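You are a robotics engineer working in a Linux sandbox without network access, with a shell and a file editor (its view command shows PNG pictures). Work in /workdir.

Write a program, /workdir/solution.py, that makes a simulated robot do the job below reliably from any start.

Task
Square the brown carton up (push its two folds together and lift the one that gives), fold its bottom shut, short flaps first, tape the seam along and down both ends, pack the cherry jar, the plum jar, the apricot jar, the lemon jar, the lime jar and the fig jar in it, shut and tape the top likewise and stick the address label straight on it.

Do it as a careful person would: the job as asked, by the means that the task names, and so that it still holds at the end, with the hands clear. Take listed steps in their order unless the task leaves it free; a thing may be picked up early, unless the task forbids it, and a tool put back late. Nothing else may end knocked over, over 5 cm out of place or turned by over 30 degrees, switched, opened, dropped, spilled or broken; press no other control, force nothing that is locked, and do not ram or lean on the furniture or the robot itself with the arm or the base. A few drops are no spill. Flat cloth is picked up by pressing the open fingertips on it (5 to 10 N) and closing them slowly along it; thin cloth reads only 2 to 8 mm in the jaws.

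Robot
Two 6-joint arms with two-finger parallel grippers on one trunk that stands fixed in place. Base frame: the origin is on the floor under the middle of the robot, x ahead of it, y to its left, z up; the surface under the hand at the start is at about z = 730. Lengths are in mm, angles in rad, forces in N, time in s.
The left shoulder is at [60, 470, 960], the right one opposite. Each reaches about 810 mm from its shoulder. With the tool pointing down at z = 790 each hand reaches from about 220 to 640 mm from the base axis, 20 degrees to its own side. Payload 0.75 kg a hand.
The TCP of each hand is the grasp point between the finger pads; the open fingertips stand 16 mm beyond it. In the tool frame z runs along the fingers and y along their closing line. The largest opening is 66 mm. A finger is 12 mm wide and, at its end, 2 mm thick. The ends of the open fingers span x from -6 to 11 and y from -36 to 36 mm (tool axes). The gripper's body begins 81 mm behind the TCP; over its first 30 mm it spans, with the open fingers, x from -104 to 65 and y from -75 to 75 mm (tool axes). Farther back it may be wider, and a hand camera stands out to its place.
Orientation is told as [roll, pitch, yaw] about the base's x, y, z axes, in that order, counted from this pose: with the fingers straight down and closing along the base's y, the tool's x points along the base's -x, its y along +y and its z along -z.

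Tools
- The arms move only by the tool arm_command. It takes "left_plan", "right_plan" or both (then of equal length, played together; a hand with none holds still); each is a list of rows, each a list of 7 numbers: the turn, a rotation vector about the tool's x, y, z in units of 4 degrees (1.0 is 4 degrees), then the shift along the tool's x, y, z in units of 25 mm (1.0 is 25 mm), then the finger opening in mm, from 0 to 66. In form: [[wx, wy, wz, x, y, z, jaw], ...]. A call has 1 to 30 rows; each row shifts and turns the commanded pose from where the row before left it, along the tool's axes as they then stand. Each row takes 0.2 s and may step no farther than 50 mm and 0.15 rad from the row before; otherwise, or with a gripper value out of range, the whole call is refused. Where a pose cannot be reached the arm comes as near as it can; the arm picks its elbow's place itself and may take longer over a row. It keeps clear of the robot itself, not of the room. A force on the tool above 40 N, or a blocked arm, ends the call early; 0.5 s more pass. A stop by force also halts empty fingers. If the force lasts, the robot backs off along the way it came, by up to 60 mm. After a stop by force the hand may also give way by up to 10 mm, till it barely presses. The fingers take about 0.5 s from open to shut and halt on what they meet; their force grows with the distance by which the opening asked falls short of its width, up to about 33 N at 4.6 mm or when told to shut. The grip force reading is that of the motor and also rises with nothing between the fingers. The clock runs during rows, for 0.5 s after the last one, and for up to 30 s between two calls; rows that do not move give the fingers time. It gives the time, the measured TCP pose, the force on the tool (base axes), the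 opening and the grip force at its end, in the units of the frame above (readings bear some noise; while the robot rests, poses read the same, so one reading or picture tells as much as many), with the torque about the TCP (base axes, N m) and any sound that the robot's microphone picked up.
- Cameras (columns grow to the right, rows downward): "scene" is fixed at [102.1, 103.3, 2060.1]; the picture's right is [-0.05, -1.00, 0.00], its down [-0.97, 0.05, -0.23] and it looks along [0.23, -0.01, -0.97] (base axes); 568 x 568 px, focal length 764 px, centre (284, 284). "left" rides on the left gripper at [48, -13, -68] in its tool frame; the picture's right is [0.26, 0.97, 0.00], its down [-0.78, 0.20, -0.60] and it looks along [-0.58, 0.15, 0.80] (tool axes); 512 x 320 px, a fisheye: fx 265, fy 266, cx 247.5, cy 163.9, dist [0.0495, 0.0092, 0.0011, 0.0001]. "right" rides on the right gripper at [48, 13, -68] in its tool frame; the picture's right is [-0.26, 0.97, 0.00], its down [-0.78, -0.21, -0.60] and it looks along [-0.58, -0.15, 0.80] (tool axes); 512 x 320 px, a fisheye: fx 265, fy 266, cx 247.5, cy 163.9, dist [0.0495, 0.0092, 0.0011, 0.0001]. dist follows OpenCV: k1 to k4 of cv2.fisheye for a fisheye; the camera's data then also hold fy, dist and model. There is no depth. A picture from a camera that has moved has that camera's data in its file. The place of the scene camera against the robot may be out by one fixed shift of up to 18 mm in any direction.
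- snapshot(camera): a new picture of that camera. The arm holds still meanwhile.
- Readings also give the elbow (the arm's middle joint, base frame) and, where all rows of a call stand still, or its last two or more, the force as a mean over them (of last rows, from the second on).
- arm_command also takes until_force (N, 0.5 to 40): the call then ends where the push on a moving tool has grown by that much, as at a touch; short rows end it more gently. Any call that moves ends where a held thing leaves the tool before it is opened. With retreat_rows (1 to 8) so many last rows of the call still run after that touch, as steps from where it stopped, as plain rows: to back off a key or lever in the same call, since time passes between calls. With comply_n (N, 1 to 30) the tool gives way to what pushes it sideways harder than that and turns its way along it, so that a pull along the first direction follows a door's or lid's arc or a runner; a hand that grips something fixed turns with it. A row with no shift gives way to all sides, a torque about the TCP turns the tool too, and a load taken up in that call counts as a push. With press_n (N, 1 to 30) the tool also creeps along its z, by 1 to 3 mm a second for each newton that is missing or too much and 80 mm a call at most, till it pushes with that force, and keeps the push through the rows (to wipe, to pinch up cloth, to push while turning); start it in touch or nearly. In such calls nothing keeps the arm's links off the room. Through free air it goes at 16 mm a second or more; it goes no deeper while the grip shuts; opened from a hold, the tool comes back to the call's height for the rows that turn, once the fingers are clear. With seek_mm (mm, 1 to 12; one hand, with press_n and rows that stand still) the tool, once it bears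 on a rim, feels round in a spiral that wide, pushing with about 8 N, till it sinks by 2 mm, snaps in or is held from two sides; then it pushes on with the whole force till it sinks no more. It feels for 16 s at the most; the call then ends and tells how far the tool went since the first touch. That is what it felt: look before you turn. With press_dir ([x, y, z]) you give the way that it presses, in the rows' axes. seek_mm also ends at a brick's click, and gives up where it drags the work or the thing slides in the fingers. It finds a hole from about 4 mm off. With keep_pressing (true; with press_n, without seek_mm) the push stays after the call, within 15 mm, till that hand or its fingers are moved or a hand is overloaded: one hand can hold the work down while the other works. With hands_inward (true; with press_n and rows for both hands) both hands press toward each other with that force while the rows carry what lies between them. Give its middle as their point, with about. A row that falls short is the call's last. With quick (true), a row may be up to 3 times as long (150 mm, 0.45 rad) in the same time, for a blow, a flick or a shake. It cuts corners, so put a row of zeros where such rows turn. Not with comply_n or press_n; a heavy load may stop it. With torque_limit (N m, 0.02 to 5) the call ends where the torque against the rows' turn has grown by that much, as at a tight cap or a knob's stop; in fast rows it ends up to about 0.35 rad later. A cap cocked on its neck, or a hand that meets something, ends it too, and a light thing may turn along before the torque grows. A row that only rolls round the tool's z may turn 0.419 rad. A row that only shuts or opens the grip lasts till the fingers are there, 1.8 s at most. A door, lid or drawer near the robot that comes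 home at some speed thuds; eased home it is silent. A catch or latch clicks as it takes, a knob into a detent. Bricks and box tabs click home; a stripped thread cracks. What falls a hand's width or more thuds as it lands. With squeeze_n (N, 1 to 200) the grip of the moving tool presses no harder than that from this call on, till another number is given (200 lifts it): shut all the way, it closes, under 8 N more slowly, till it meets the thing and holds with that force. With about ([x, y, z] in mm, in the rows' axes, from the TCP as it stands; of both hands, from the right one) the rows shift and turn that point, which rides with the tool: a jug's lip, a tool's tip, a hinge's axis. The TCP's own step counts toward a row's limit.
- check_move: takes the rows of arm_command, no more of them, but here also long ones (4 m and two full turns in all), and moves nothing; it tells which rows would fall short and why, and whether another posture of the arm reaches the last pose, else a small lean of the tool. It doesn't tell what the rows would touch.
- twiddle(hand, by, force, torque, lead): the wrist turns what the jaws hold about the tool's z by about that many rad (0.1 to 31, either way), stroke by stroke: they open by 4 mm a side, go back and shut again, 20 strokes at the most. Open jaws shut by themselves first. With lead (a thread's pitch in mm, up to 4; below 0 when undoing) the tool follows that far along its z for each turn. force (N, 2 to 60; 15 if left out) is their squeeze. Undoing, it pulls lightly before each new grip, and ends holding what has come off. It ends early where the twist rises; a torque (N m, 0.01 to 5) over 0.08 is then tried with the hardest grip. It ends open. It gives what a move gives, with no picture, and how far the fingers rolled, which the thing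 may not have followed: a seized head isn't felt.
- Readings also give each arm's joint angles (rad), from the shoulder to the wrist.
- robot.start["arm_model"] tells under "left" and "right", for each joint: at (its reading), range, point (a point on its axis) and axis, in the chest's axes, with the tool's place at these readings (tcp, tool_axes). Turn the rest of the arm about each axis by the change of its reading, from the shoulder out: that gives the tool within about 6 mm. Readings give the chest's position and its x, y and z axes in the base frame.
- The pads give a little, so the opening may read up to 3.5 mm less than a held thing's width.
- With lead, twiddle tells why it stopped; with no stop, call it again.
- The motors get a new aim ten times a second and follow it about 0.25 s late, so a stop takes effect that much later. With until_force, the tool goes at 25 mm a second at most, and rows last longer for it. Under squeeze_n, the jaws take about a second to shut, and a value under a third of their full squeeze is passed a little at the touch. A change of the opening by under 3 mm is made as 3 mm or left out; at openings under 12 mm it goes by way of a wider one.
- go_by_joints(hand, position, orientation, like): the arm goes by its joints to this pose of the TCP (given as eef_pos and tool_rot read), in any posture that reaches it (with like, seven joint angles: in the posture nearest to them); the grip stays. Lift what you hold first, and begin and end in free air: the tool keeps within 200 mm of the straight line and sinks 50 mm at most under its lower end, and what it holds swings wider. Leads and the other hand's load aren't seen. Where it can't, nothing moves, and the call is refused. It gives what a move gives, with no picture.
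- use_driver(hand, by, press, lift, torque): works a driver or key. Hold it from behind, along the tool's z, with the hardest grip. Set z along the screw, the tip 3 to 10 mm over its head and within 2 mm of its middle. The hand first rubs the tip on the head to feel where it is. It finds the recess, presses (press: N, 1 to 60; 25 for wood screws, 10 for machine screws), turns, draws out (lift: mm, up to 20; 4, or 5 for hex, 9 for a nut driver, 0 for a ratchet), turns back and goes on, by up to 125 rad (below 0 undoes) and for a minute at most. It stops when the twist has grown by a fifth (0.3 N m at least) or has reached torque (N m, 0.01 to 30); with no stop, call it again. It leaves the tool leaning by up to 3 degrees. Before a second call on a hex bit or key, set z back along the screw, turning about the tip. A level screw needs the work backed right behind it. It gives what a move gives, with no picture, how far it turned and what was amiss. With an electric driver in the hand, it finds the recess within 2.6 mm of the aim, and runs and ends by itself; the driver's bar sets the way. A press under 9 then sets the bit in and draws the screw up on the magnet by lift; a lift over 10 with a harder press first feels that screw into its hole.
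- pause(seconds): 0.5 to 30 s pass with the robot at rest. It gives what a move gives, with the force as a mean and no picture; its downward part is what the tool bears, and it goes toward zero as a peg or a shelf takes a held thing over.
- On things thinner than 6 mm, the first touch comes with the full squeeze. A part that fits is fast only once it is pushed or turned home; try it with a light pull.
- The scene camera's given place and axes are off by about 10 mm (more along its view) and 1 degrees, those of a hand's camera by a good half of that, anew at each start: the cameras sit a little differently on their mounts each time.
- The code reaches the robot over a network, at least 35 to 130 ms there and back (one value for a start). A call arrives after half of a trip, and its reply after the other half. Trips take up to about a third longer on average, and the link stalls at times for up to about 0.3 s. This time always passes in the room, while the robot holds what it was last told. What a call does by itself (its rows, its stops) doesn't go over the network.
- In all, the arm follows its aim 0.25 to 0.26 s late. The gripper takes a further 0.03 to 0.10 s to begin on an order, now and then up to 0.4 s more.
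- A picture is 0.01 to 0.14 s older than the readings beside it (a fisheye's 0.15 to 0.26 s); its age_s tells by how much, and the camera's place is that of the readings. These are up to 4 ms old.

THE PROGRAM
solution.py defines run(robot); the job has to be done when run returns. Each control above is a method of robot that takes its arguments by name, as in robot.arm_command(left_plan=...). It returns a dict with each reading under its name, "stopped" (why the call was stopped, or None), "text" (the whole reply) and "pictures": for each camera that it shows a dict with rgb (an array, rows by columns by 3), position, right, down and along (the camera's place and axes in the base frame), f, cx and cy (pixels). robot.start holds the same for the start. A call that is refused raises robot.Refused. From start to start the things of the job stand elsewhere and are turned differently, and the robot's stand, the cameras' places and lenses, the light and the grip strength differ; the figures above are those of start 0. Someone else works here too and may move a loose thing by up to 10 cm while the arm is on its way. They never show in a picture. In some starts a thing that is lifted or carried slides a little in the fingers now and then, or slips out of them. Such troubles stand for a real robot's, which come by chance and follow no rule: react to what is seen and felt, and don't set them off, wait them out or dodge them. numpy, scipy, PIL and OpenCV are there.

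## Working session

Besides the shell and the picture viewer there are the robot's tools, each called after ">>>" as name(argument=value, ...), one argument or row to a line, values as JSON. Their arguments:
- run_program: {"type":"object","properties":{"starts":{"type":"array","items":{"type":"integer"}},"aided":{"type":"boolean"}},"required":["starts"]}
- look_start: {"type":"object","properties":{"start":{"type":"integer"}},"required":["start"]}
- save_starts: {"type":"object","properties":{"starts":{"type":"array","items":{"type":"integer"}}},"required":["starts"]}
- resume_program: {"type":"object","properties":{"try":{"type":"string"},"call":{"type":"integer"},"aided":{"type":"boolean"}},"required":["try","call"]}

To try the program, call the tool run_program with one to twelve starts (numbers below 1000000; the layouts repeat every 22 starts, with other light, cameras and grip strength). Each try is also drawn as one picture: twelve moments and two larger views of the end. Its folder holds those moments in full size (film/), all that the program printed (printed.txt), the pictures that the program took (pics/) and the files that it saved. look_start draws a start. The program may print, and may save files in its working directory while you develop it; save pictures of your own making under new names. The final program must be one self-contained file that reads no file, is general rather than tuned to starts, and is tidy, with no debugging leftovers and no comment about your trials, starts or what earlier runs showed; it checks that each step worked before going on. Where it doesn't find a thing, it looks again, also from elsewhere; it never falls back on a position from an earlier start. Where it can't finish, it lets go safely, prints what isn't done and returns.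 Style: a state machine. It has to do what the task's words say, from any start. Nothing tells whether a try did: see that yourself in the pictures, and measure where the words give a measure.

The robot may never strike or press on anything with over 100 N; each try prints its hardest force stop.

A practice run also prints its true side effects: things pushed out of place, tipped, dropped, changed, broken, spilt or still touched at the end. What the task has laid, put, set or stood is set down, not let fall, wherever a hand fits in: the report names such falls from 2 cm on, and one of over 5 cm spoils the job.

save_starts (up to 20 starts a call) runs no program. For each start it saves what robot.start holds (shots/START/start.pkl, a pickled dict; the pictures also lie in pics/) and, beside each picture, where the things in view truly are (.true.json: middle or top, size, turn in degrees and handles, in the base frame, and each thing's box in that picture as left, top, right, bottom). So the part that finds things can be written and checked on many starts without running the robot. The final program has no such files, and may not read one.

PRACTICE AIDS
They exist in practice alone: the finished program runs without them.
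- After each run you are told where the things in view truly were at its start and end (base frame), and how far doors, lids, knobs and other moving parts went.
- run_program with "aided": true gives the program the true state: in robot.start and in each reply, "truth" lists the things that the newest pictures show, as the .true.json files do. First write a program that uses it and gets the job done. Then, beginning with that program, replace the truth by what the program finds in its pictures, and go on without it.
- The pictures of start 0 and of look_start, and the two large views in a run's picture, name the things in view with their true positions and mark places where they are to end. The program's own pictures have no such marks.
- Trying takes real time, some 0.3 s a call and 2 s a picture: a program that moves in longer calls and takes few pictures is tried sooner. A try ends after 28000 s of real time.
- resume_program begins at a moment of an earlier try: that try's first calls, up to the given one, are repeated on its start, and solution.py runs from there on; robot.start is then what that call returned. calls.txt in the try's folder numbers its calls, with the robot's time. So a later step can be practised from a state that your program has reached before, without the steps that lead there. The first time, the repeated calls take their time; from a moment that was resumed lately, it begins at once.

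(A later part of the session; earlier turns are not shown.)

View /workdir/v/a.png

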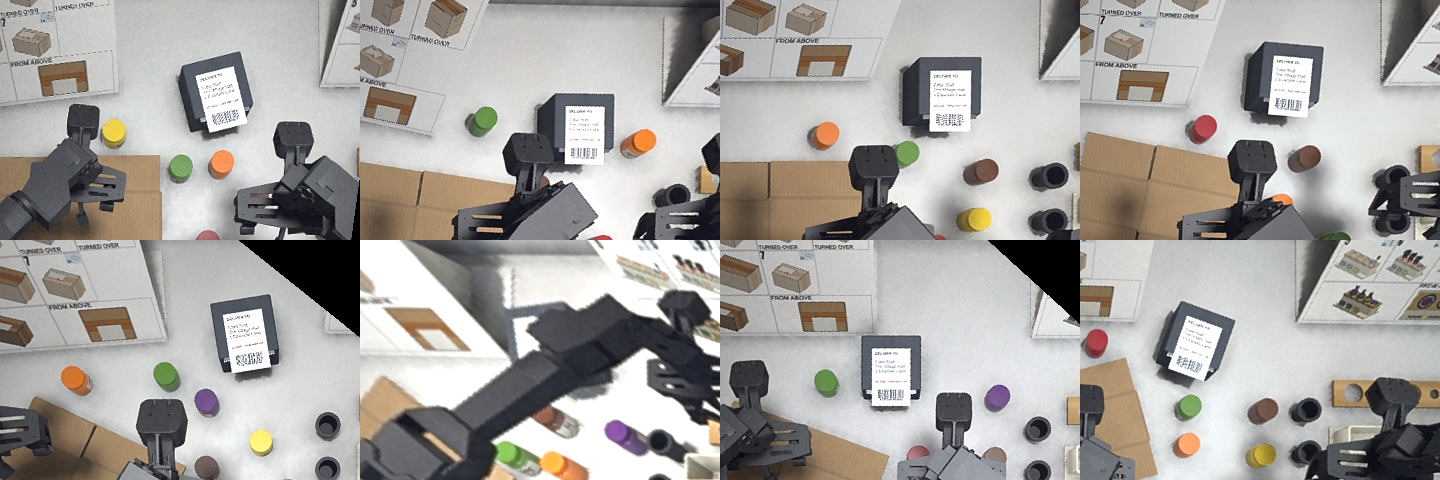

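```bash
cd /workdir; wc -l src/*.py dev/*.py; cat src/a_core.py
```

```text
   476 src/a_core.py
   183 src/b_jars.py
   155 src/c_travel.py
    57 src/d_carton.py
    38 src/e_gun.py
    52 src/e_label.py
   673 src/f_job.py
    71 dev/box.py
    45 dev/calfit.py
     7 dev/crop.py
    23 dev/dbg.py
    45 dev/design.py
    39 dev/dry.py
    14 dev/dry_stubs.py
    20 dev/e1.py
    29 dev/e10.py
    16 dev/e11.py
    16 dev/e12.py
    31 dev/e13.py
    25 dev/e14.py
    15 dev/e15.py
    13 dev/e16.py
    22 dev/e17.py
    17 dev/e18.py
    26 dev/e19.py
    19 dev/e2.py
    30 dev/e20.py
    33 dev/e21.py
    25 dev/e22.py
    16 dev/e23.py
    21 dev/e24.py
    22 dev/e25.py
    23 dev/e26.py
    19 dev/e3.py
    11 dev/e4.py
    18 dev/e5.py
    18 dev/e6.py
    16 dev/e7.py
     6 dev/e8.py
    24 dev/e9.py
    24 dev/env.py
    10 dev/f1.py
    26 dev/f2.py
    14 dev/fric.py
    11 dev/g1.py
    36 dev/g2.py
    13 dev/g3.py
    17 dev/g4.py
    16 dev/g5.py
    18 dev/g6.py
     7 dev/g7.py
     8 dev/g8.py
    29 dev/gun.py
   130 dev/harness.py
    21 dev/layouts.py
   179 dev/lib.py
    12 dev/mk.py
    27 dev/q1.py
     6 dev/q2.py
    25 dev/s1.py
    22 dev/s2.py
    15 dev/s3.py
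    14 dev/s4.py
    11 dev/s5.py
    12 dev/s6.py
     9 dev/s7.py
    17 dev/s8.py
    10 dev/s9.py
    36 dev/scan.py
    15 dev/sheet.py
    15 dev/stiff.py
     5 dev/t_a.py
    15 dev/t_cal.py
    11 dev/t_cal2.py
    15 dev/t_fing.py
    22 dev/t_flip.py
     8 dev/t_gun.py
    11 dev/t_gun2.py
     8 dev/t_label.py
    21 dev/t_lids.py
    21 dev/t_mod.py
    49 dev/t_pack.py
    13 dev/t_plan.py
    25 dev/tools.py
    15 dev/x1.py
    16 dev/x2.py
    18 dev/x3.py
    18 dev/x4.py
     4 dev/x5.py
    22 dev/x6.py
     8 dev/x7.py
  3539 total
"""Set up a flat carton, tape its bottom, pack six jars, tape its top and label it.

Lengths are in mm and in the base frame; poses are 4 x 4 matrices.
"""
import math
from functools import cached_property

import cv2
import numpy as np
from scipy.optimize import least_squares

# ---------------------------------------------------------------- geometry

TABLE = 730.0
X, Y, Z = np.eye(3)
DOWN = np.diag([-1.0, 1.0, -1.0])
SIDE = {'left': 1.0, 'right': -1.0}
NO_PUSH = np.zeros(3)


def vec(*values):
    return np.array(values, float)


def unit(v):
    return np.asarray(v, float) / np.linalg.norm(v)


def cross(a, b):
    return vec(a[1] * b[2] - a[2] * b[1], a[2] * b[0] - a[0] * b[2], a[0] * b[1] - a[1] * b[0])


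def sin(deg):
    return math.sin(math.radians(deg))


def cos(deg):
    return math.cos(math.radians(deg))


def wrap(deg, period=360.0):
    return (deg + period / 2) % period - period / 2


def heading(v):
    return math.degrees(math.atan2(v[1], v[0]))


def level(deg):
    return vec(cos(deg), sin(deg), 0)


def spin(w):
    """The rotation matrix of a rotation vector."""
    return cv2.Rodrigues(np.array(w, float))[0]


def turn(axis, deg):
    return spin(unit(axis) * math.radians(deg))


def rotvec(R):
    w = vec(R[2, 1] - R[1, 2], R[0, 2] - R[2, 0], R[1, 0] - R[0, 1]) / 2
    s, c = np.linalg.norm(w), (np.trace(R) - 1) / 2
    if s < 1e-6:
        return w if c > 0 else cv2.Rodrigues(np.array(R))[0].ravel()
    return w * math.atan2(s, c) / s


def pose(p, R=np.eye(3)):
    T = np.eye(4)
    T[:3, :3], T[:3, 3] = R, p
    return T


def inv(T):
    return pose(-T[:3, :3].T @ T[:3, 3], T[:3, :3].T)


def apply(T, p):
    return np.asarray(p, float) @ T[:3, :3].T + T[:3, 3]


def shifted(T, d):
    return pose(T[:3, 3] + d, T[:3, :3])


def backed(T, mm):
    """The tool pose drawn back along its fingers."""
    return shifted(T, -mm * T[:3, 2])


def about(p, axis, deg):
    R = turn(axis, deg)
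    return pose(np.asarray(p) - R @ p, R)


def aim(z, y):
    """Tool axes with the fingers along z, closing as nearly as may be along y."""
    z = unit(z)
    y = unit(np.asarray(y, float) - z * np.dot(y, z))
    return np.column_stack([cross(y, z), y, z])


def leaning(d, deg):
    """The direction that leans from straight down toward the level direction d."""
    return unit(d) * sin(deg) - Z * cos(deg)


def tip(p, R):
    """The tool pose that has its fingertips at p."""
    return pose(np.asarray(p, float) - 16 * R[:, 2], R)


def blend(A, B, t):
    return pose(A[:3, 3] + t * (B[:3, 3] - A[:3, 3]), A[:3, :3] @ spin(t * rotvec(A[:3, :3].T @ B[:3, :3])))


def apart(A, B):
    """Distance and angle (degrees) between two poses."""
    return np.linalg.norm(A[:3, 3] - B[:3, 3]), math.degrees(np.linalg.norm(rotvec(A[:3, :3].T @ B[:3, :3])))


def steps(A, B, mm, deg):
    distance, angle = apart(A, B)
    return max(1, math.ceil(max(distance / mm, angle / deg) - 1e-6))


def between(A, B, n):
    return [blend(A, B, (i + 1) / n) for i in range(n)]


class Trouble(Exception):
    """A step did not work out."""


# ---------------------------------------------------------------- kinematics

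RANGE = np.array([[-3.054, 3.054], [-1.815, 1.221], [0.035, 3.106], [-3.054, 3.054], [-1.832, 2.199], [-3.054, 3.054]])
UPPER_ARM, FOREARM, HAND, ELBOW_BEND = 305.94, 300.0, 200.0, 0.1974
PLAY = np.radians([0.22, 1.05, 0.52, 0.17, 0.26, 0.24])  # friction lets a joint trail its aim by this much
SAG = np.radians([0, 0.3, 0.1, 0, 0, 0])
STIFFNESS = vec(200, 185, 400, 65, 250, 30)  # N m / rad


def shoulder(side):
    return vec(60, 470 * SIDE[side], 960)


def roll_z(a):
    c, s = math.cos(a), math.sin(a)
    return np.array([[c, -s, 0], [s, c, 0], [0, 0, 1]])


def pitch_y(a):
    c, s = math.cos(a), math.sin(a)
    return np.array([[c, 0, s], [0, 1, 0], [-s, 0, c]])


def chain(side, q):
    """The tool pose, and a point and the direction of each joint's axis."""
    s, base = -SIDE[side], shoulder(side)
    waist = roll_z(s * q[0])
    elbow = base + waist @ pitch_y(q[1] + ELBOW_BEND)[:, 2] * UPPER_ARM
    fore = waist @ pitch_y(q[1] + q[2]) @ roll_z(s * q[3])
    wrist = elbow + fore[:, 2] * FOREARM
    R = fore @ pitch_y(q[4]) @ roll_z(s * q[5])
    axes = [s * Z, waist[:, 1], waist[:, 1], s * fore[:, 2], fore[:, 1], s * R[:, 2]]
    return pose(wrist + R[:, 2] * HAND, R), np.array([base, base, elbow, wrist, wrist, wrist]), np.array(axes)


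def forward(side, q):
    return chain(side, q)[0]


def jacobian(side, q):
    """How the TCP shifts (m) and turns with each joint."""
    T, points, axes = chain(side, q)
    return np.vstack([np.cross(axes, T[:3, 3] - points).T / 1000, axes.T])


def postures(side, T):
    """The two sets of joint angles that give the pose; none if it is too far."""
    s = -SIDE[side]
    w = T[:3, 3] - HAND * T[:3, 2] - shoulder(side)
    d = np.linalg.norm(w)
    if not 20 < d < UPPER_ARM + FOREARM - 0.01:
        return []
    waist = math.atan2(w[1], w[0])
    lift = math.atan2(math.hypot(w[0], w[1]), w[2]) - math.acos((UPPER_ARM ** 2 + d ** 2 - FOREARM ** 2) / (2 * UPPER_ARM * d))
    bend = math.pi - math.acos((UPPER_ARM ** 2 + FOREARM ** 2 - d ** 2) / (2 * UPPER_ARM * FOREARM))
    M = (roll_z(waist) @ pitch_y(lift + bend)).T @ T[:3, :3]
    return [vec(s * waist, lift - ELBOW_BEND, bend + ELBOW_BEND, s * math.atan2(k * M[1, 2], k * M[0, 2]),
                k * math.acos(min(1, max(-1, M[2, 2]))), s * math.atan2(k * M[2, 1], -k * M[2, 0])) for k in (1, -1)]


def nearest_posture(side, T, q):
    options = postures(side, T)
    for option in options:
        option[[3, 5]] += 2 * math.pi * np.round((q - option)[[3, 5]] / (2 * math.pi))
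    return min(options, key=lambda option: np.abs(option - q).sum(), default=None)


def wrist_bend(a, b):
    """On the step between two postures: the least bend of the wrist, and how much the hand swings about it."""
    first, last = (q[4] * vec(math.cos(q[3]), math.sin(q[3])) for q in (a, b))
    swing = last - first
    return np.linalg.norm(first + swing * np.clip(-first @ swing / (swing @ swing + 1e-12), 0, 1)), np.linalg.norm(swing)


def hasty(a, b):
    """Whether the step between two postures is too long for one row; a nearly straight wrist needs very short ones."""
    bend, swing = wrist_bend(a, b)
    return np.abs(a - b).max() > 0.3 or bend < 0.13 and swing > 0.015


def margin(side, q):
    """Room (rad) to the joints' ends and, in like measure, before the left elbow swings out to the room's wall."""
    if q is None:
        return -1.0
    outward = -math.sin(q[0]) * math.sin(q[1] + ELBOW_BEND) * UPPER_ARM if side == 'left' and q[0] > 0 else 0
    return min(np.min(q - RANGE[:, 0]), np.min(RANGE[:, 1] - q), (60 - outward) / 100)


# ---------------------------------------------------------------- pictures

def _mount(position, right, down):
    z = unit(cross(right, down))
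    return pose(position, aim(z, down))


MOUNT = {'left': _mount([47.6, -12.6, -67.3], [0.26, 0.97, 0], [-0.78, 0.2, -0.6]),
         'right': _mount([47.6, 12.6, -68.9], [-0.26, 0.97, 0], [-0.78, -0.21, -0.6])}


def viewpoint(side, target, direction, distance, right):
    """The tool pose from which the hand's camera looks at the target."""
    z = unit(direction)
    return pose(np.asarray(target) - distance * z, aim(z, cross(z, right))) @ inv(MOUNT[side])


class Picture:
    def __init__(self, camera, data):
        self.camera, self.rgb = camera, np.ascontiguousarray(data['rgb'], np.uint8)
        self.fisheye = data.get('model') == 'fisheye'
        self.T = self.told = pose(data['position'], aim(data['along'], data['down']))
        self.focal, self.centre = vec(data['f'], data.get('fy', data['f'])), vec(data['cx'], data['cy'])
        self.dist = np.asarray(data.get('dist', [0] * 4), float)

    def bend(self, angle):
        k, a2 = self.dist, angle * angle
        return angle * (1 + a2 * (k[0] + a2 * (k[1] + a2 * (k[2] + a2 * k[3]))))

    def project(self, points, T=None):
        T = self.T if T is None else T
        p = (np.asarray(points, float) - T[:3, 3]) @ T[:3, :3]
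        if not self.fisheye:
            return self.centre + self.focal * p[..., :2] / np.maximum(p[..., 2:], 1.0)
        r = np.maximum(np.hypot(p[..., 0], p[..., 1]), 1e-9)
        return self.centre + self.focal * p[..., :2] * (self.bend(np.arctan2(r, p[..., 2])) / r)[..., None]

    def ray(self, pixels):
        m = (np.asarray(pixels, float) - self.centre) / self.focal
        depth = np.ones(m.shape[:-1])
        if self.fisheye:
            r = np.maximum(np.hypot(m[..., 0], m[..., 1]), 1e-9)
            angle = r
            for _ in range(8):
                angle = angle * r / self.bend(angle)
            m, depth = m * (np.sin(angle) / r)[..., None], np.cos(angle)
        d = np.concatenate([m, depth[..., None]], -1)
        return d / np.linalg.norm(d, axis=-1, keepdims=True) @ self.T[:3, :3].T

    def on_level(self, pixels, z):
        d, origin = self.ray(pixels), self.T[:3, 3]
        return origin + d * ((z - origin[2]) / d[..., 2])[..., None]

    def shows(self, pixels, border=2):
        return np.all((pixels >= border) & (pixels <= np.array(self.rgb.shape[1::-1]) - 1 - border), axis=-1)

    def sample(self, pixels, image=None):
        """The picture's values at a two-dimensional array of pixel places."""
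        pixels = pixels.astype(np.float32)
        return cv2.remap(self.rgb if image is None else image, pixels[..., 0], pixels[..., 1], cv2.INTER_LINEAR,
                         borderMode=cv2.BORDER_REPLICATE)


# ---------------------------------------------------------------- the arms

class Arm:
    """What is known of one arm. Its angles are the true ones: the readings plus an offset."""

    def __init__(self, side, reading):
        self.side, self.offset, self.mount = side, np.zeros(6), np.eye(4)
        self.jaw, self.bearing = reading[side + '_finger_gap'], np.zeros(3)
        self.read(reading)
        self.restart()

    def read(self, reading):
        roll, pitch, yaw = reading[self.side + '_tool_rot']
        self.told = pose(reading[self.side + '_eef_pos'], roll_z(yaw) @ pitch_y(pitch) @ spin(X * roll) @ DOWN)
        self.angles = np.delete(reading[self.side + '_joint angles'], 2)
        self.gap, self.force = reading[self.side + '_finger_gap'], vec(*reading[self.side + '_force'])

    def restart(self):
        """Take the present pose as the commanded one."""
        self.sent, self.goal = self.told, self.q
        self.way, self.trim, self.push = np.zeros(6), np.zeros(6), np.zeros(3)

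    @property
    def q(self):
        return self.angles + self.offset

    @property
    def at(self):
        return self.corrected(self.told, self.angles)

    @property
    def aimed(self):
        return forward(self.side, self.goal)

    def corrected(self, told, angles):
        return told @ inv(forward(self.side, angles)) @ forward(self.side, angles + self.offset)

    def follow_wrist(self):
        """A wrist that came near straight may have gone on bent the other way."""
        if np.abs(self.goal - self.q).max() > 1.5:
            self.goal, self.trim = nearest_posture(self.side, self.aimed, self.q), np.zeros(6)

    def note_way(self, change):
        self.way = np.clip(self.way + change / np.maximum(0.004, PLAY / 4), -1, 1)

    def command_for(self, q, push):
        """The pose to send so that the joints come to q and the tool's bearing point pushes with that force."""
        self.note_way(q - self.goal)
        self.goal = q
        lever = forward(self.side, q)[:3, :3] @ self.bearing / 1000
        strain = jacobian(self.side, q).T @ np.append(push, cross(lever, push)) / STIFFNESS
        return forward(self.side, q - self.offset + self.trim + PLAY * self.way - SAG + strain)


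class Rig:
    """Moves the two arms to true poses, and takes pictures with true camera places."""

    def __init__(self, robot):
        self.robot, self.reading = robot, robot.start
        self.arms = {side: Arm(side, robot.start) for side in SIDE}
        self.scene_shift = np.eye(4)
        self.heard, self.still = set(), True

    def __getitem__(self, side):
        return self.arms[side]

    def call(self, name, **arguments):
        try:
            self.reading = getattr(self.robot, name)(**arguments)
        except self.robot.Refused as refusal:
            raise Trouble(f'{name} was refused: {refusal}') from refusal
        self.still = name == 'pause' or self.still and name == 'snapshot'
        if 'left_eef_pos' in self.reading:
            for arm in self.arms.values():
                arm.read(self.reading)
        self.heard |= {sound for sound in ('rip', 'snap', 'thud') for line in self.reading['text'].split('\n')
                       if line.startswith('heard') and sound in line}
        return self.reading

    def picture(self, camera):
        if not self.still and camera != 'scene':
            self.call('pause', seconds=0.5)
        picture = Picture(camera, self.call('snapshot', camera=camera)['pictures'][camera])
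        picture.angles = None if camera == 'scene' else self[camera].angles
        picture.hand = None if camera == 'scene' else self[camera].told
        self.place(picture)
        return picture

    def place(self, picture):
        if picture.camera == 'scene':
            picture.T = picture.told @ self.scene_shift
        else:
            arm = self[picture.camera]
            picture.T = forward(arm.side, picture.angles + arm.offset) @ MOUNT[arm.side] @ arm.mount

    def move(self, mm=40.0, deg=7.0, jaw=None, push=None, hold=0, **paths):
        """Take one hand or both in straight lines through poses, at mm and deg a row at the most."""
        paths = {side: [path] if isinstance(path, np.ndarray) else list(path) for side, path in paths.items()}
        legs = max(map(len, paths.values()))
        poses = {side: [self[side].aimed] for side in paths}
        for leg in range(legs):
            ends = {side: path[min(leg, len(path) - 1)] for side, path in paths.items()}
            n = max(steps(poses[side][-1], ends[side], mm, deg) for side in paths)
            for side in paths:
                poses[side] += between(poses[side][-1], ends[side], n)
        tracks, row = {side: [self[side].goal] for side in paths}, 1
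        while row < len(poses[side]):
            ahead = {side: nearest_posture(side, poses[side][row], tracks[side][-1]) for side in paths}
            for side, q in ahead.items():
                if q is None or margin(side, q - self[side].offset) < 0.02:
                    raise Trouble(f'the {side} hand cannot reach {np.round(poses[side][row][:3, 3])}')
            if any(hasty(tracks[side][-1], q) and steps(*poses[side][row - 1:row + 1], 1, 0.3) > 1 for side, q in ahead.items()):
                for P in poses.values():
                    P.insert(row, blend(P[row - 1], P[row], 0.5))
                continue
            tracks, row = {side: tracks[side] + [q] for side, q in ahead.items()}, row + 1
        self.play({side: track[1:] for side, track in tracks.items()}, jaw, push, hold)

    def play(self, tracks, jaw=None, push=None, hold=0):
        """Send equally long lists of postures; the push changes evenly on the way."""
        poses = {side: [self[side].sent] for side in tracks}
        pushes = {side: (self[side].push, self.pick(push, side, self[side].push)) for side in tracks}
        count = len(next(iter(tracks.values())))
        for i in range(count):
            ends = {side: self[side].command_for(tracks[side][i], old + (new - old) * (i + 1) / count)
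                    for side, (old, new) in pushes.items()}
            n = max(steps(poses[side][-1], ends[side], 49, 8.5) for side in tracks)
            for side in tracks:
                poses[side] += between(poses[side][-1], ends[side], n)
        rows = {}
        for side, P in poses.items():
            arm = self[side]
            arm.sent, arm.push, arm.jaw = P[-1], pushes[side][1], self.pick(jaw, side, arm.jaw)
            shifts = [inv(A) @ B for A, B in zip(P, P[1:])] + [np.eye(4)] * hold
            rows[side] = [[*(np.degrees(rotvec(D[:3, :3])) / 4).tolist(), *(D[:3, 3] / 25).tolist(), float(arm.jaw)] for D in shifts]
        for first in range(0, len(next(iter(rows.values()))), 30):
            reply = self.call('arm_command', **{side + '_plan': plan[first:first + 30] for side, plan in rows.items()})
            if reply['stopped'] or 'short by' in reply['text']:
                for side in tracks:
                    self[side].restart()
                raise Trouble(f"a move was cut short: {reply['stopped'] or 'out of reach'}")
        for side in tracks:
            self[side].follow_wrist()

    @staticmethod
    def pick(value, side, default):
        value = value.get(side) if isinstance(value, dict) else value
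        return default if value is None else value

    def grip(self, side, jaw, hold=0):
        self.play({side: [self[side].goal]}, jaw, None, hold)

    def settle(self, *sides, within=1.5):
        """In free air, trim the commands till the hands are where they are meant to be."""
        for _ in range(3):
            off = [side for side in sides if apart(self[side].at, self[side].aimed)[0] > within]
            if not off:
                return
            for side in off:
                arm = self[side]
                wanted, now = arm.aimed, arm.at
                miss = np.append((wanted - now)[:3, 3] / 1000, rotvec(wanted[:3, :3] @ now[:3, :3].T))
                error = np.clip(np.linalg.lstsq(jacobian(side, arm.goal), miss, rcond=0.03)[0], -0.05, 0.05)
                error[np.abs(error) < 0.0015] = 0
                arm.trim = arm.trim + error
                arm.way = np.where(error == 0, arm.way, np.sign(error))
            self.play({side: [self[side].goal] for side in off})

    def touch_down(self, *sides, reach=7):
        """Creep on downward, in steps, till each hand sinks no more. Gives how far below its present aim each one rests."""
        start, met = {side: self[side].aimed[2, 3] for side in sides}, {}
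        for _ in range(reach):
            before = {side: self[side].at[2, 3] for side in sides if side not in met}
            self.move(**{side: shifted(self[side].aimed, -3 * Z) for side in before}, hold=1)
            for side, height in before.items():
                now = self[side].at[2, 3]
                if height - now < 1.2 and now - self[side].aimed[2, 3] > 2:
                    met[side] = start[side] - now
            if len(met) == len(sides):
                return [met[side] for side in sides]
        raise Trouble('nothing was felt under the hand')

    def go_by_joints(self, side, q):
        arm = self[side]
        T = forward(side, q - arm.offset)
        R = T[:3, :3] @ DOWN
        self.call('go_by_joints', hand=side, position=T[:3, 3].tolist(), like=np.insert(q - arm.offset, 2, 0).tolist(),
                  orientation=[math.atan2(R[2, 1], R[2, 2]), -math.asin(np.clip(R[2, 0], -1, 1)), math.atan2(R[1, 0], R[0, 0])])
        arm.restart()
```

```bash
cd /workdir; cat src/c_travel.py src/d_carton.py src/e_gun.py src/e_label.py
```

```text
# ---------------------------------------------------------------- travel through free air

PARK = vec(0.55, -0.35, 1.93, 0, 1.56, 0)
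# Balls that cover a hand: x, y, z in tool axes, and the radius.
HAND_BALLS = np.array([[2, -34, 8, 9], [2, 34, 8, 9], [-6, -42, -35, 20], [-6, 42, -35, 20], [-8, -58, -92, 22], [-8, 58, -92, 22],
                       [-8, 0, -105, 36], [47, 0, -84, 22], [-80, 0, -100, 30], [0, 0, -155, 45], [0, 0, -205, 45]], float)


class Block:
    """A box-shaped obstacle: its pose and its half sizes, and a radius by which it is larger all round."""

    def __init__(self, T, half, radius=0.0):
        self.into, self.half, self.radius = inv(T), np.asarray(half, float), radius

    def distance(self, points):
        out = np.abs(apply(self.into, points)) - self.half
        return np.linalg.norm(np.maximum(out, 0), axis=-1) + np.minimum(out.max(-1), 0) - self.radius


def is_clear(path, blocks, balls=HAND_BALLS):
    """Whether the hand keeps off the blocks in all of these poses."""
    points = np.array([apply(T, balls[:, :3]) for T in path])
    return all(np.min(block.distance(points) - balls[:, 3]) > 4 for block in blocks)


ROOM = [Block(pose([500, 0, 640]), [900, 900, 140]),  # the table and the low things on it
        Block(pose([0, 0, 740]), [172, 900, 98]),  # the robot's stand
        Block(pose([790, 350, 800], turn(Y, 35)), [70, 330, 250])]  # the leaflet


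def arm_balls(side, q, load=()):
    T, joints, _ = chain(side, q)
    balls = np.vstack([HAND_BALLS, *load])
    forearm = np.linspace(joints[2], joints[3], 4, endpoint=False)
    return np.vstack([apply(T, balls[:, :3]), forearm]), np.append(balls[:, 3], [42] * 4)


def other(side):
    return 'right' if side == 'left' else 'left'


class Traveller(Rig):
    """A rig that finds its own way between the places where it works."""

    def __init__(self, robot):
        super().__init__(robot)
        self.blocks, self.loads = {}, {side: () for side in SIDE}

    def clearance(self, side, q, beside=None):
        points, radii = arm_balls(side, q, self.loads[side])
        room = min(np.min(block.distance(points) - radii) for block in [*ROOM, *self.blocks.values()])
        theirs, sizes = arm_balls(other(side), self[other(side)].goal if beside is None else beside, self.loads[other(side)])
        return min(room, np.min(np.linalg.norm(points[:, None] - theirs, axis=-1) - radii[:, None] - sizes))

    def ease(self, side, q, path):
        """The least margin from the joints' ends, a straight wrist and the furniture on the way from posture q through the poses."""
        worst = 0.35
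        for A, B in zip(path[:1] + path, path):
            for T in between(A, B, steps(A, B, 40, 8)):
                last, q = q, nearest_posture(side, T, q)
                if q is None:
                    return -1.0
                points, radii = arm_balls(side, q - self[side].offset, self.loads[side])
                room = min(np.min(block.distance(points) - radii) for block in ROOM[1:])
                worst = min(worst, margin(side, q - self[side].offset), 2 * wrist_bend(last, q)[0] - 0.1, 0.1 + room / 100)
        return worst

    def can(self, side, paths, least=0.25):
        return any(self.ease(side, q, path) > least for path in paths for q in postures(side, path[0])[:1])

    def entry(self, side, paths):
        """Of equally good paths, the one that the arm follows best, and the posture in which to begin it."""
        options = []
        for path in paths:
            for q in postures(side, path[0]):
                room = self.ease(side, q, path)
                if room > 0.04:
                    flipped = q[4] < 0.15
                    options.append((room * 8 - np.abs(q - PARK)[3:].sum() / 3 - 2 * flipped, q, path))
        if not options:
            raise Trouble(f'the {side} hand has no way to work at {np.round(paths[0][0][:3, 3])}')
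        return max(options, key=lambda option: option[0])[1:]

    def raised(self, side, q, height):
        """Postures that have the tool of posture q higher up."""
        T = forward(side, q)
        options = [nearest_posture(side, shifted(T, (max(height - T[2, 3], 0)) * Z + toward), q)
                   for toward in (0 * Z, 70 * unit((shoulder(side) - T[:3, 3]) * (1, 1, 0)))]
        return [option for option in options if margin(side, option) > 0.08 and option[4] * q[4] > 0][:1]

    def route(self, side, q):
        start = self[side].goal
        routes = [[q]]
        for height in (940, 1040, 1120):
            up, down = self.raised(side, start, height), self.raised(side, q, height)
            routes += [down + [q], up + [q], up + down + [q], up + [PARK] + down + [q]]
        floor = min(20, self.clearance(side, start) - 2, self.clearance(side, q) - 2)

        def cost(stops):
            legs = list(zip([start] + stops, stops))
            room = min(self.clearance(side, p) for a, b in legs for p in np.linspace(a, b, 11))
            return max(floor - room, 0) + sum(np.max(np.abs(b - a) * (2, 2, 2, 1, 1, 1)) + 0.1 for a, b in legs)

        return min(routes, key=cost)

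    def track(self, side, stops):
        """The postures, row by row, on the way through the stops."""
        track, pace = [self[side].goal], 0.65 if len(self.loads[side]) else 1.0
        for q in stops:
            n = max(steps(forward(side, track[-1]), forward(side, q), 42 * pace, 7.5 * pace), math.ceil(np.abs(q - track[-1]).max() / 0.2))
            track += list(np.linspace(track[-1], q, n + 1)[1:])
        return track[1:]

    def follow(self, side, stops, jaw):
        """Go through the stops. Rows cannot take the wrist through straight, so there it goes by its joints."""
        start, ahead = self[side].goal, []
        for stop in stops:
            if start[4] * stop[4] < 0:
                straight, bend = start + (stop - start) * start[4] / (start[4] - stop[4]), np.eye(6)[4] * np.sign(stop[4])
                self.play({side: self.track(side, ahead + [straight - 0.3 * bend])}, jaw, NO_PUSH)
                self.go_by_joints(side, straight + 0.3 * bend)
                ahead = []
            start, ahead = stop, ahead + [stop]
        self.play({side: self.track(side, ahead)}, jaw, NO_PUSH)

    def travel(self, jaw=None, **goals):
        """Bring one hand or both to postures, keeping clear of the room and of each other."""
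        if len(goals) == 2 and all(q[4] * self[side].goal[4] > 0 for side, q in goals.items()):
            tracks = {side: self.track(side, self.route(side, q)) for side, q in goals.items()}
            n = max(map(len, tracks.values()))
            tracks = {side: track + track[-1:] * (n - len(track)) for side, track in tracks.items()}
            apiece = min(self.clearance(side, q, PARK) for side in tracks for q in tracks[side])
            if min(self.clearance('left', a, b) for a, b in zip(tracks['left'], tracks['right'])) > min(15, apiece - 1):
                return self.play(tracks, jaw, NO_PUSH)
        for side, q in goals.items():
            self.follow(side, self.route(side, q), jaw)

    def begin(self, jaw=None, **choices):
        """Travel to the first pose of the best of each hand's paths. Gives the paths that were chosen."""
        chosen = {side: self.entry(side, paths) for side, paths in choices.items()}
        self.travel(jaw, **{side: q for side, (q, _) in chosen.items()})
        self.settle(*chosen)
        return [path for _, path in chosen.values()]

    def park(self, *sides):
        sides = [side for side in sides or SIDE if np.abs(self[side].goal - PARK).max() > 0.05]
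        if sides:
            self.travel(**{side: PARK for side in sides})


def either_roll(path):
    """A path, and the same with the fingers changing places."""
    return [list(path), [T @ pose(0 * Z, turn(Z, 180)) for T in path]]


# ---------------------------------------------------------------- the carton

LONG, SHORT, DEEP, FLAP, CARD = 210.0, 150.0, 112.0, 75.0, 3.0
SHORT_FLAPS, LONG_FLAPS = (0, 2), (1, 3)


class Lying:
    """The carton flat or on its side. Its frame is on the table under the lower long wall, x toward its top end."""

    parts = ()

    def __init__(self, x, y, yaw, opening):
        self.values, self.opening = vec(x, y, yaw, opening), opening
        self.T = pose([x, y, TABLE], turn(Z, yaw))
        self.slope = vec(0, -cos(opening), sin(opening)) * SHORT
        self.middle = self.T @ pose(self.slope / 2)

    def block(self):
        return Block(self.middle, [DEEP / 2 + FLAP, (LONG + abs(self.slope[1])) / 2, self.slope[2] / 2 + 8])


class Standing:
    """The carton on one end. Its frame is in the middle of the upper rim, x along the long walls.

    The upper flaps are numbered from +x round to the left; their angles count inward from upright.
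    """

    def __init__(self, x, y, yaw, skew, *flaps, rim):
        self.values, self.yaw, self.skew, self.flaps, self.rim = vec(x, y, yaw, skew, *flaps), yaw, skew, vec(*flaps), rim
        self.T = pose([x, y, rim], turn(Z, yaw))
        self.u, self.v, self.middle = self.T[:3, :3].T[0], self.T[:3, :3].T[1], self.T[:3, 3]

    def flap(self, i, angle=None):
        """A flap's frame: in the middle of its hinge, y out of its outer face and z toward its edge."""
        sign = 1 if i < 2 else -1
        if i in SHORT_FLAPS:
            place, outward = vec(sign * 106, 0, -4), sign * level(self.skew)
        else:
            place, outward = sign * 76 * level(90 + self.skew), sign * Y
        return self.T @ pose(place, aim(Z, outward) @ turn(X, self.flaps[i] if angle is None else angle))

    def folded(self, angles):
        return Standing(*self.values[:4], *[angles.get(i, a) for i, a in enumerate(self.flaps)], rim=self.rim)

    def block(self):
        out = FLAP * np.sin(np.radians(np.clip(-self.flaps, 0, 90)))
        top = self.rim + FLAP * max(map(cos, self.flaps))
        return Block(shifted(self.T, ((top + TABLE) / 2 - self.rim) * Z),
                     [108 + out[::2].max(), 78 + out[1::2].max(), (top - TABLE) / 2])

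    @cached_property
    def parts(self):
        """Blocks that cover the walls and the upper flaps closely."""
        body = Block(shifted(self.T, (TABLE - self.rim) / 2 * Z), [108, 78, (self.rim - TABLE) / 2])
        return [body] + [Block(self.flap(i) @ pose(FLAP / 2 * Z), [(SHORT, LONG)[i % 2] / 2, 2, FLAP / 2]) for i in range(4)]


# ---------------------------------------------------------------- the tape gun
# Its frame is in the roller's middle: x away from the handle, y to the side of the roll, z along the roller.


def gun_grip(droop):
    """The gun's pose in the tool's axes when it hangs so far from square to the fingers."""
    return pose(-4 * Z, turn(Y, -droop) @ turn(X, 180)) @ pose([182, -32, 0])


GUN_GRASP = inv(gun_grip(35))  # slanted, so that the gun's weight can turn it but little before its handle meets the hand
GUN_BALLS = np.array([[0, 0, 0, 28], [-20, 25, 0, 28], [-106, 58, 0, 58], [-200, 32, 0, 20], [-280, 32, 0, 20]], float)


def gun_load(grip):
    return np.column_stack([apply(grip, GUN_BALLS[:, :3]), GUN_BALLS[:, 3]])


GRIP_YIELD = 2.5  # degrees for each N m
BY_WALL, ON_TOP = 120.5, 14.5  # the roller's middle when it touches an end wall or the top


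def roller_way(near, first, last, far=30):
    """The stages of taping: the roller's place along the seam and its height, the gun's slant, and the force on the roller.

    The roller would stick at the carton's edges, so at each of them it leaves the carton and lands anew.
    """
    return {'to near end': [(-165, 40, near, 0, 0), (-130, -60, near, 0, 0)],
            'near end': [(-BY_WALL, -60, near, -6, 0), (-BY_WALL, -40, near, -6, 0), (-BY_WALL, 0, near, -6, 0)],
            'to top': [(-126, 14, near, 0, 0), (-116, 30, first, 0, 0), (-95, 24, first, 0, 0)],
            'first half': [(-95, ON_TOP, first, 0, 1), (-93, ON_TOP, first, 0, 6), (-70, ON_TOP, first, 0, 8),
                           (0, ON_TOP, (first + last) / 2, 0, 8)],
            'second half': [(112, ON_TOP, last, 0, 8)],
            'to far end': [(128, 14, (2 * last + far) / 3, 0, 0), (134, -2, far + 12, 0, 0), (130, -7, far, 0, 0)],
            'far end': [(BY_WALL, -7, far, 7, 0), (BY_WALL, -40, far, 7, 0), (BY_WALL, -62, far, 7, 0)],
            'cut': [(BY_WALL, -60, 56, 7, 0)],
            'away': [(150, -45, 50, 0, 0), (150, 70, 50, 0, 0)]}


# ---------------------------------------------------------------- the label
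# Its frame is in its middle, x from the end that overhangs the feeder to the other one.

LABEL_HALF, LABEL_LEVEL = vec(57, 38), TABLE + 75


def feeder_blocks(label):
    """The feeder, and the end of the label that stands out from it."""
    return [Block(label @ pose([24, 0, -38]), [60, 61, 38]), Block(label, [*LABEL_HALF, 1])]


def spot_label(picture):
    """A first guess of the label's pose: a pale oblong with a dark frame round three of its sides; or None."""
    step, reach = 3.0, 29
    colours, shown, points = plan_view(picture, (360, -400), (840, 320), LABEL_LEVEL, step)
    light = np.where(shown, np.clip(colours.min(2), 0.4, 1.3), 0.8).astype(np.float32)
    grid = np.stack(np.meshgrid(*[np.arange(-reach, reach + 1) * step] * 2, [0], indexing='ij'), -1)[:, :, 0]
    best = 0.5, None
    for yaw in range(-48, 49, 4):
        a, b, _ = np.moveaxis(grid @ turn(Z, yaw), -1, 0)
        inside = (np.abs(a) < LABEL_HALF[0] - 1) & (np.abs(b) < LABEL_HALF[1] - 1) & (a > -20)
        frame = (-20 < a) & (a < 78) & (np.abs(b) < 56) & ((a > LABEL_HALF[0] + 1) | (np.abs(b) > LABEL_HALF[1] + 1))
        score = cv2.filter2D(light, -1, (inside / inside.sum() - frame / frame.sum()).astype(np.float32))
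        if score.max() > best[0]:
            best = score.max(), pose(points[np.unravel_index(score.argmax(), score.shape)], turn(Z, yaw))
    return best[1]


def trace_label(picture, label):
    """Fit the label's edges near a guess of its pose. Gives its pose, or None if too little of them shows."""
    light = balanced(picture).min(2)
    spots = [(a, b) for a in np.linspace(-50, 50, 15) for b in (-38, 38)] + [(a, b) for a in (-57, 57) for b in np.linspace(-32, 32, 11)]
    spots = np.array([(a, b, 0) for a, b in spots])
    outward = np.sign(spots) * (np.abs(spots) == (*LABEL_HALF, 1))
    terms = np.column_stack([outward[:, :2], np.cross(spots, outward)[:, 2]])
    for reach in (12, 6, 4):
        offsets = np.linspace(-reach, reach, 41)
        pixels = picture.project(apply(label, spots[:, None] + outward[:, None] * offsets[:, None]))
        profile = cv2.GaussianBlur(picture.sample(pixels, light), (5, 1), 1.2)
        fall = np.gradient(np.maximum.accumulate(profile[:, ::-1], axis=1), axis=1)[:, ::-1]
        peak = np.maximum(fall - 0.6 * fall.max(1, keepdims=True), 1e-9)
        edge, seen = peak @ offsets / peak.sum(1), picture.shows(pixels[:, 20]) & (np.ptp(profile, axis=1) > 0.12)
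        weight = seen.astype(float)
        for _ in range(8):
            fit = np.linalg.solve(terms.T * weight @ terms + np.diag([0.01, 0.01, 10]), terms.T * weight @ edge)
            miss = edge - terms @ fit
            weight = seen / (1 + (miss / 1.0) ** 2)
        label = label @ pose([*fit[:2], 0], roll_z(fit[2]))
    good = seen & (np.abs(miss) < 2)
    return label if good[:30].sum() > 14 and good[30:].sum() > 6 else None
```

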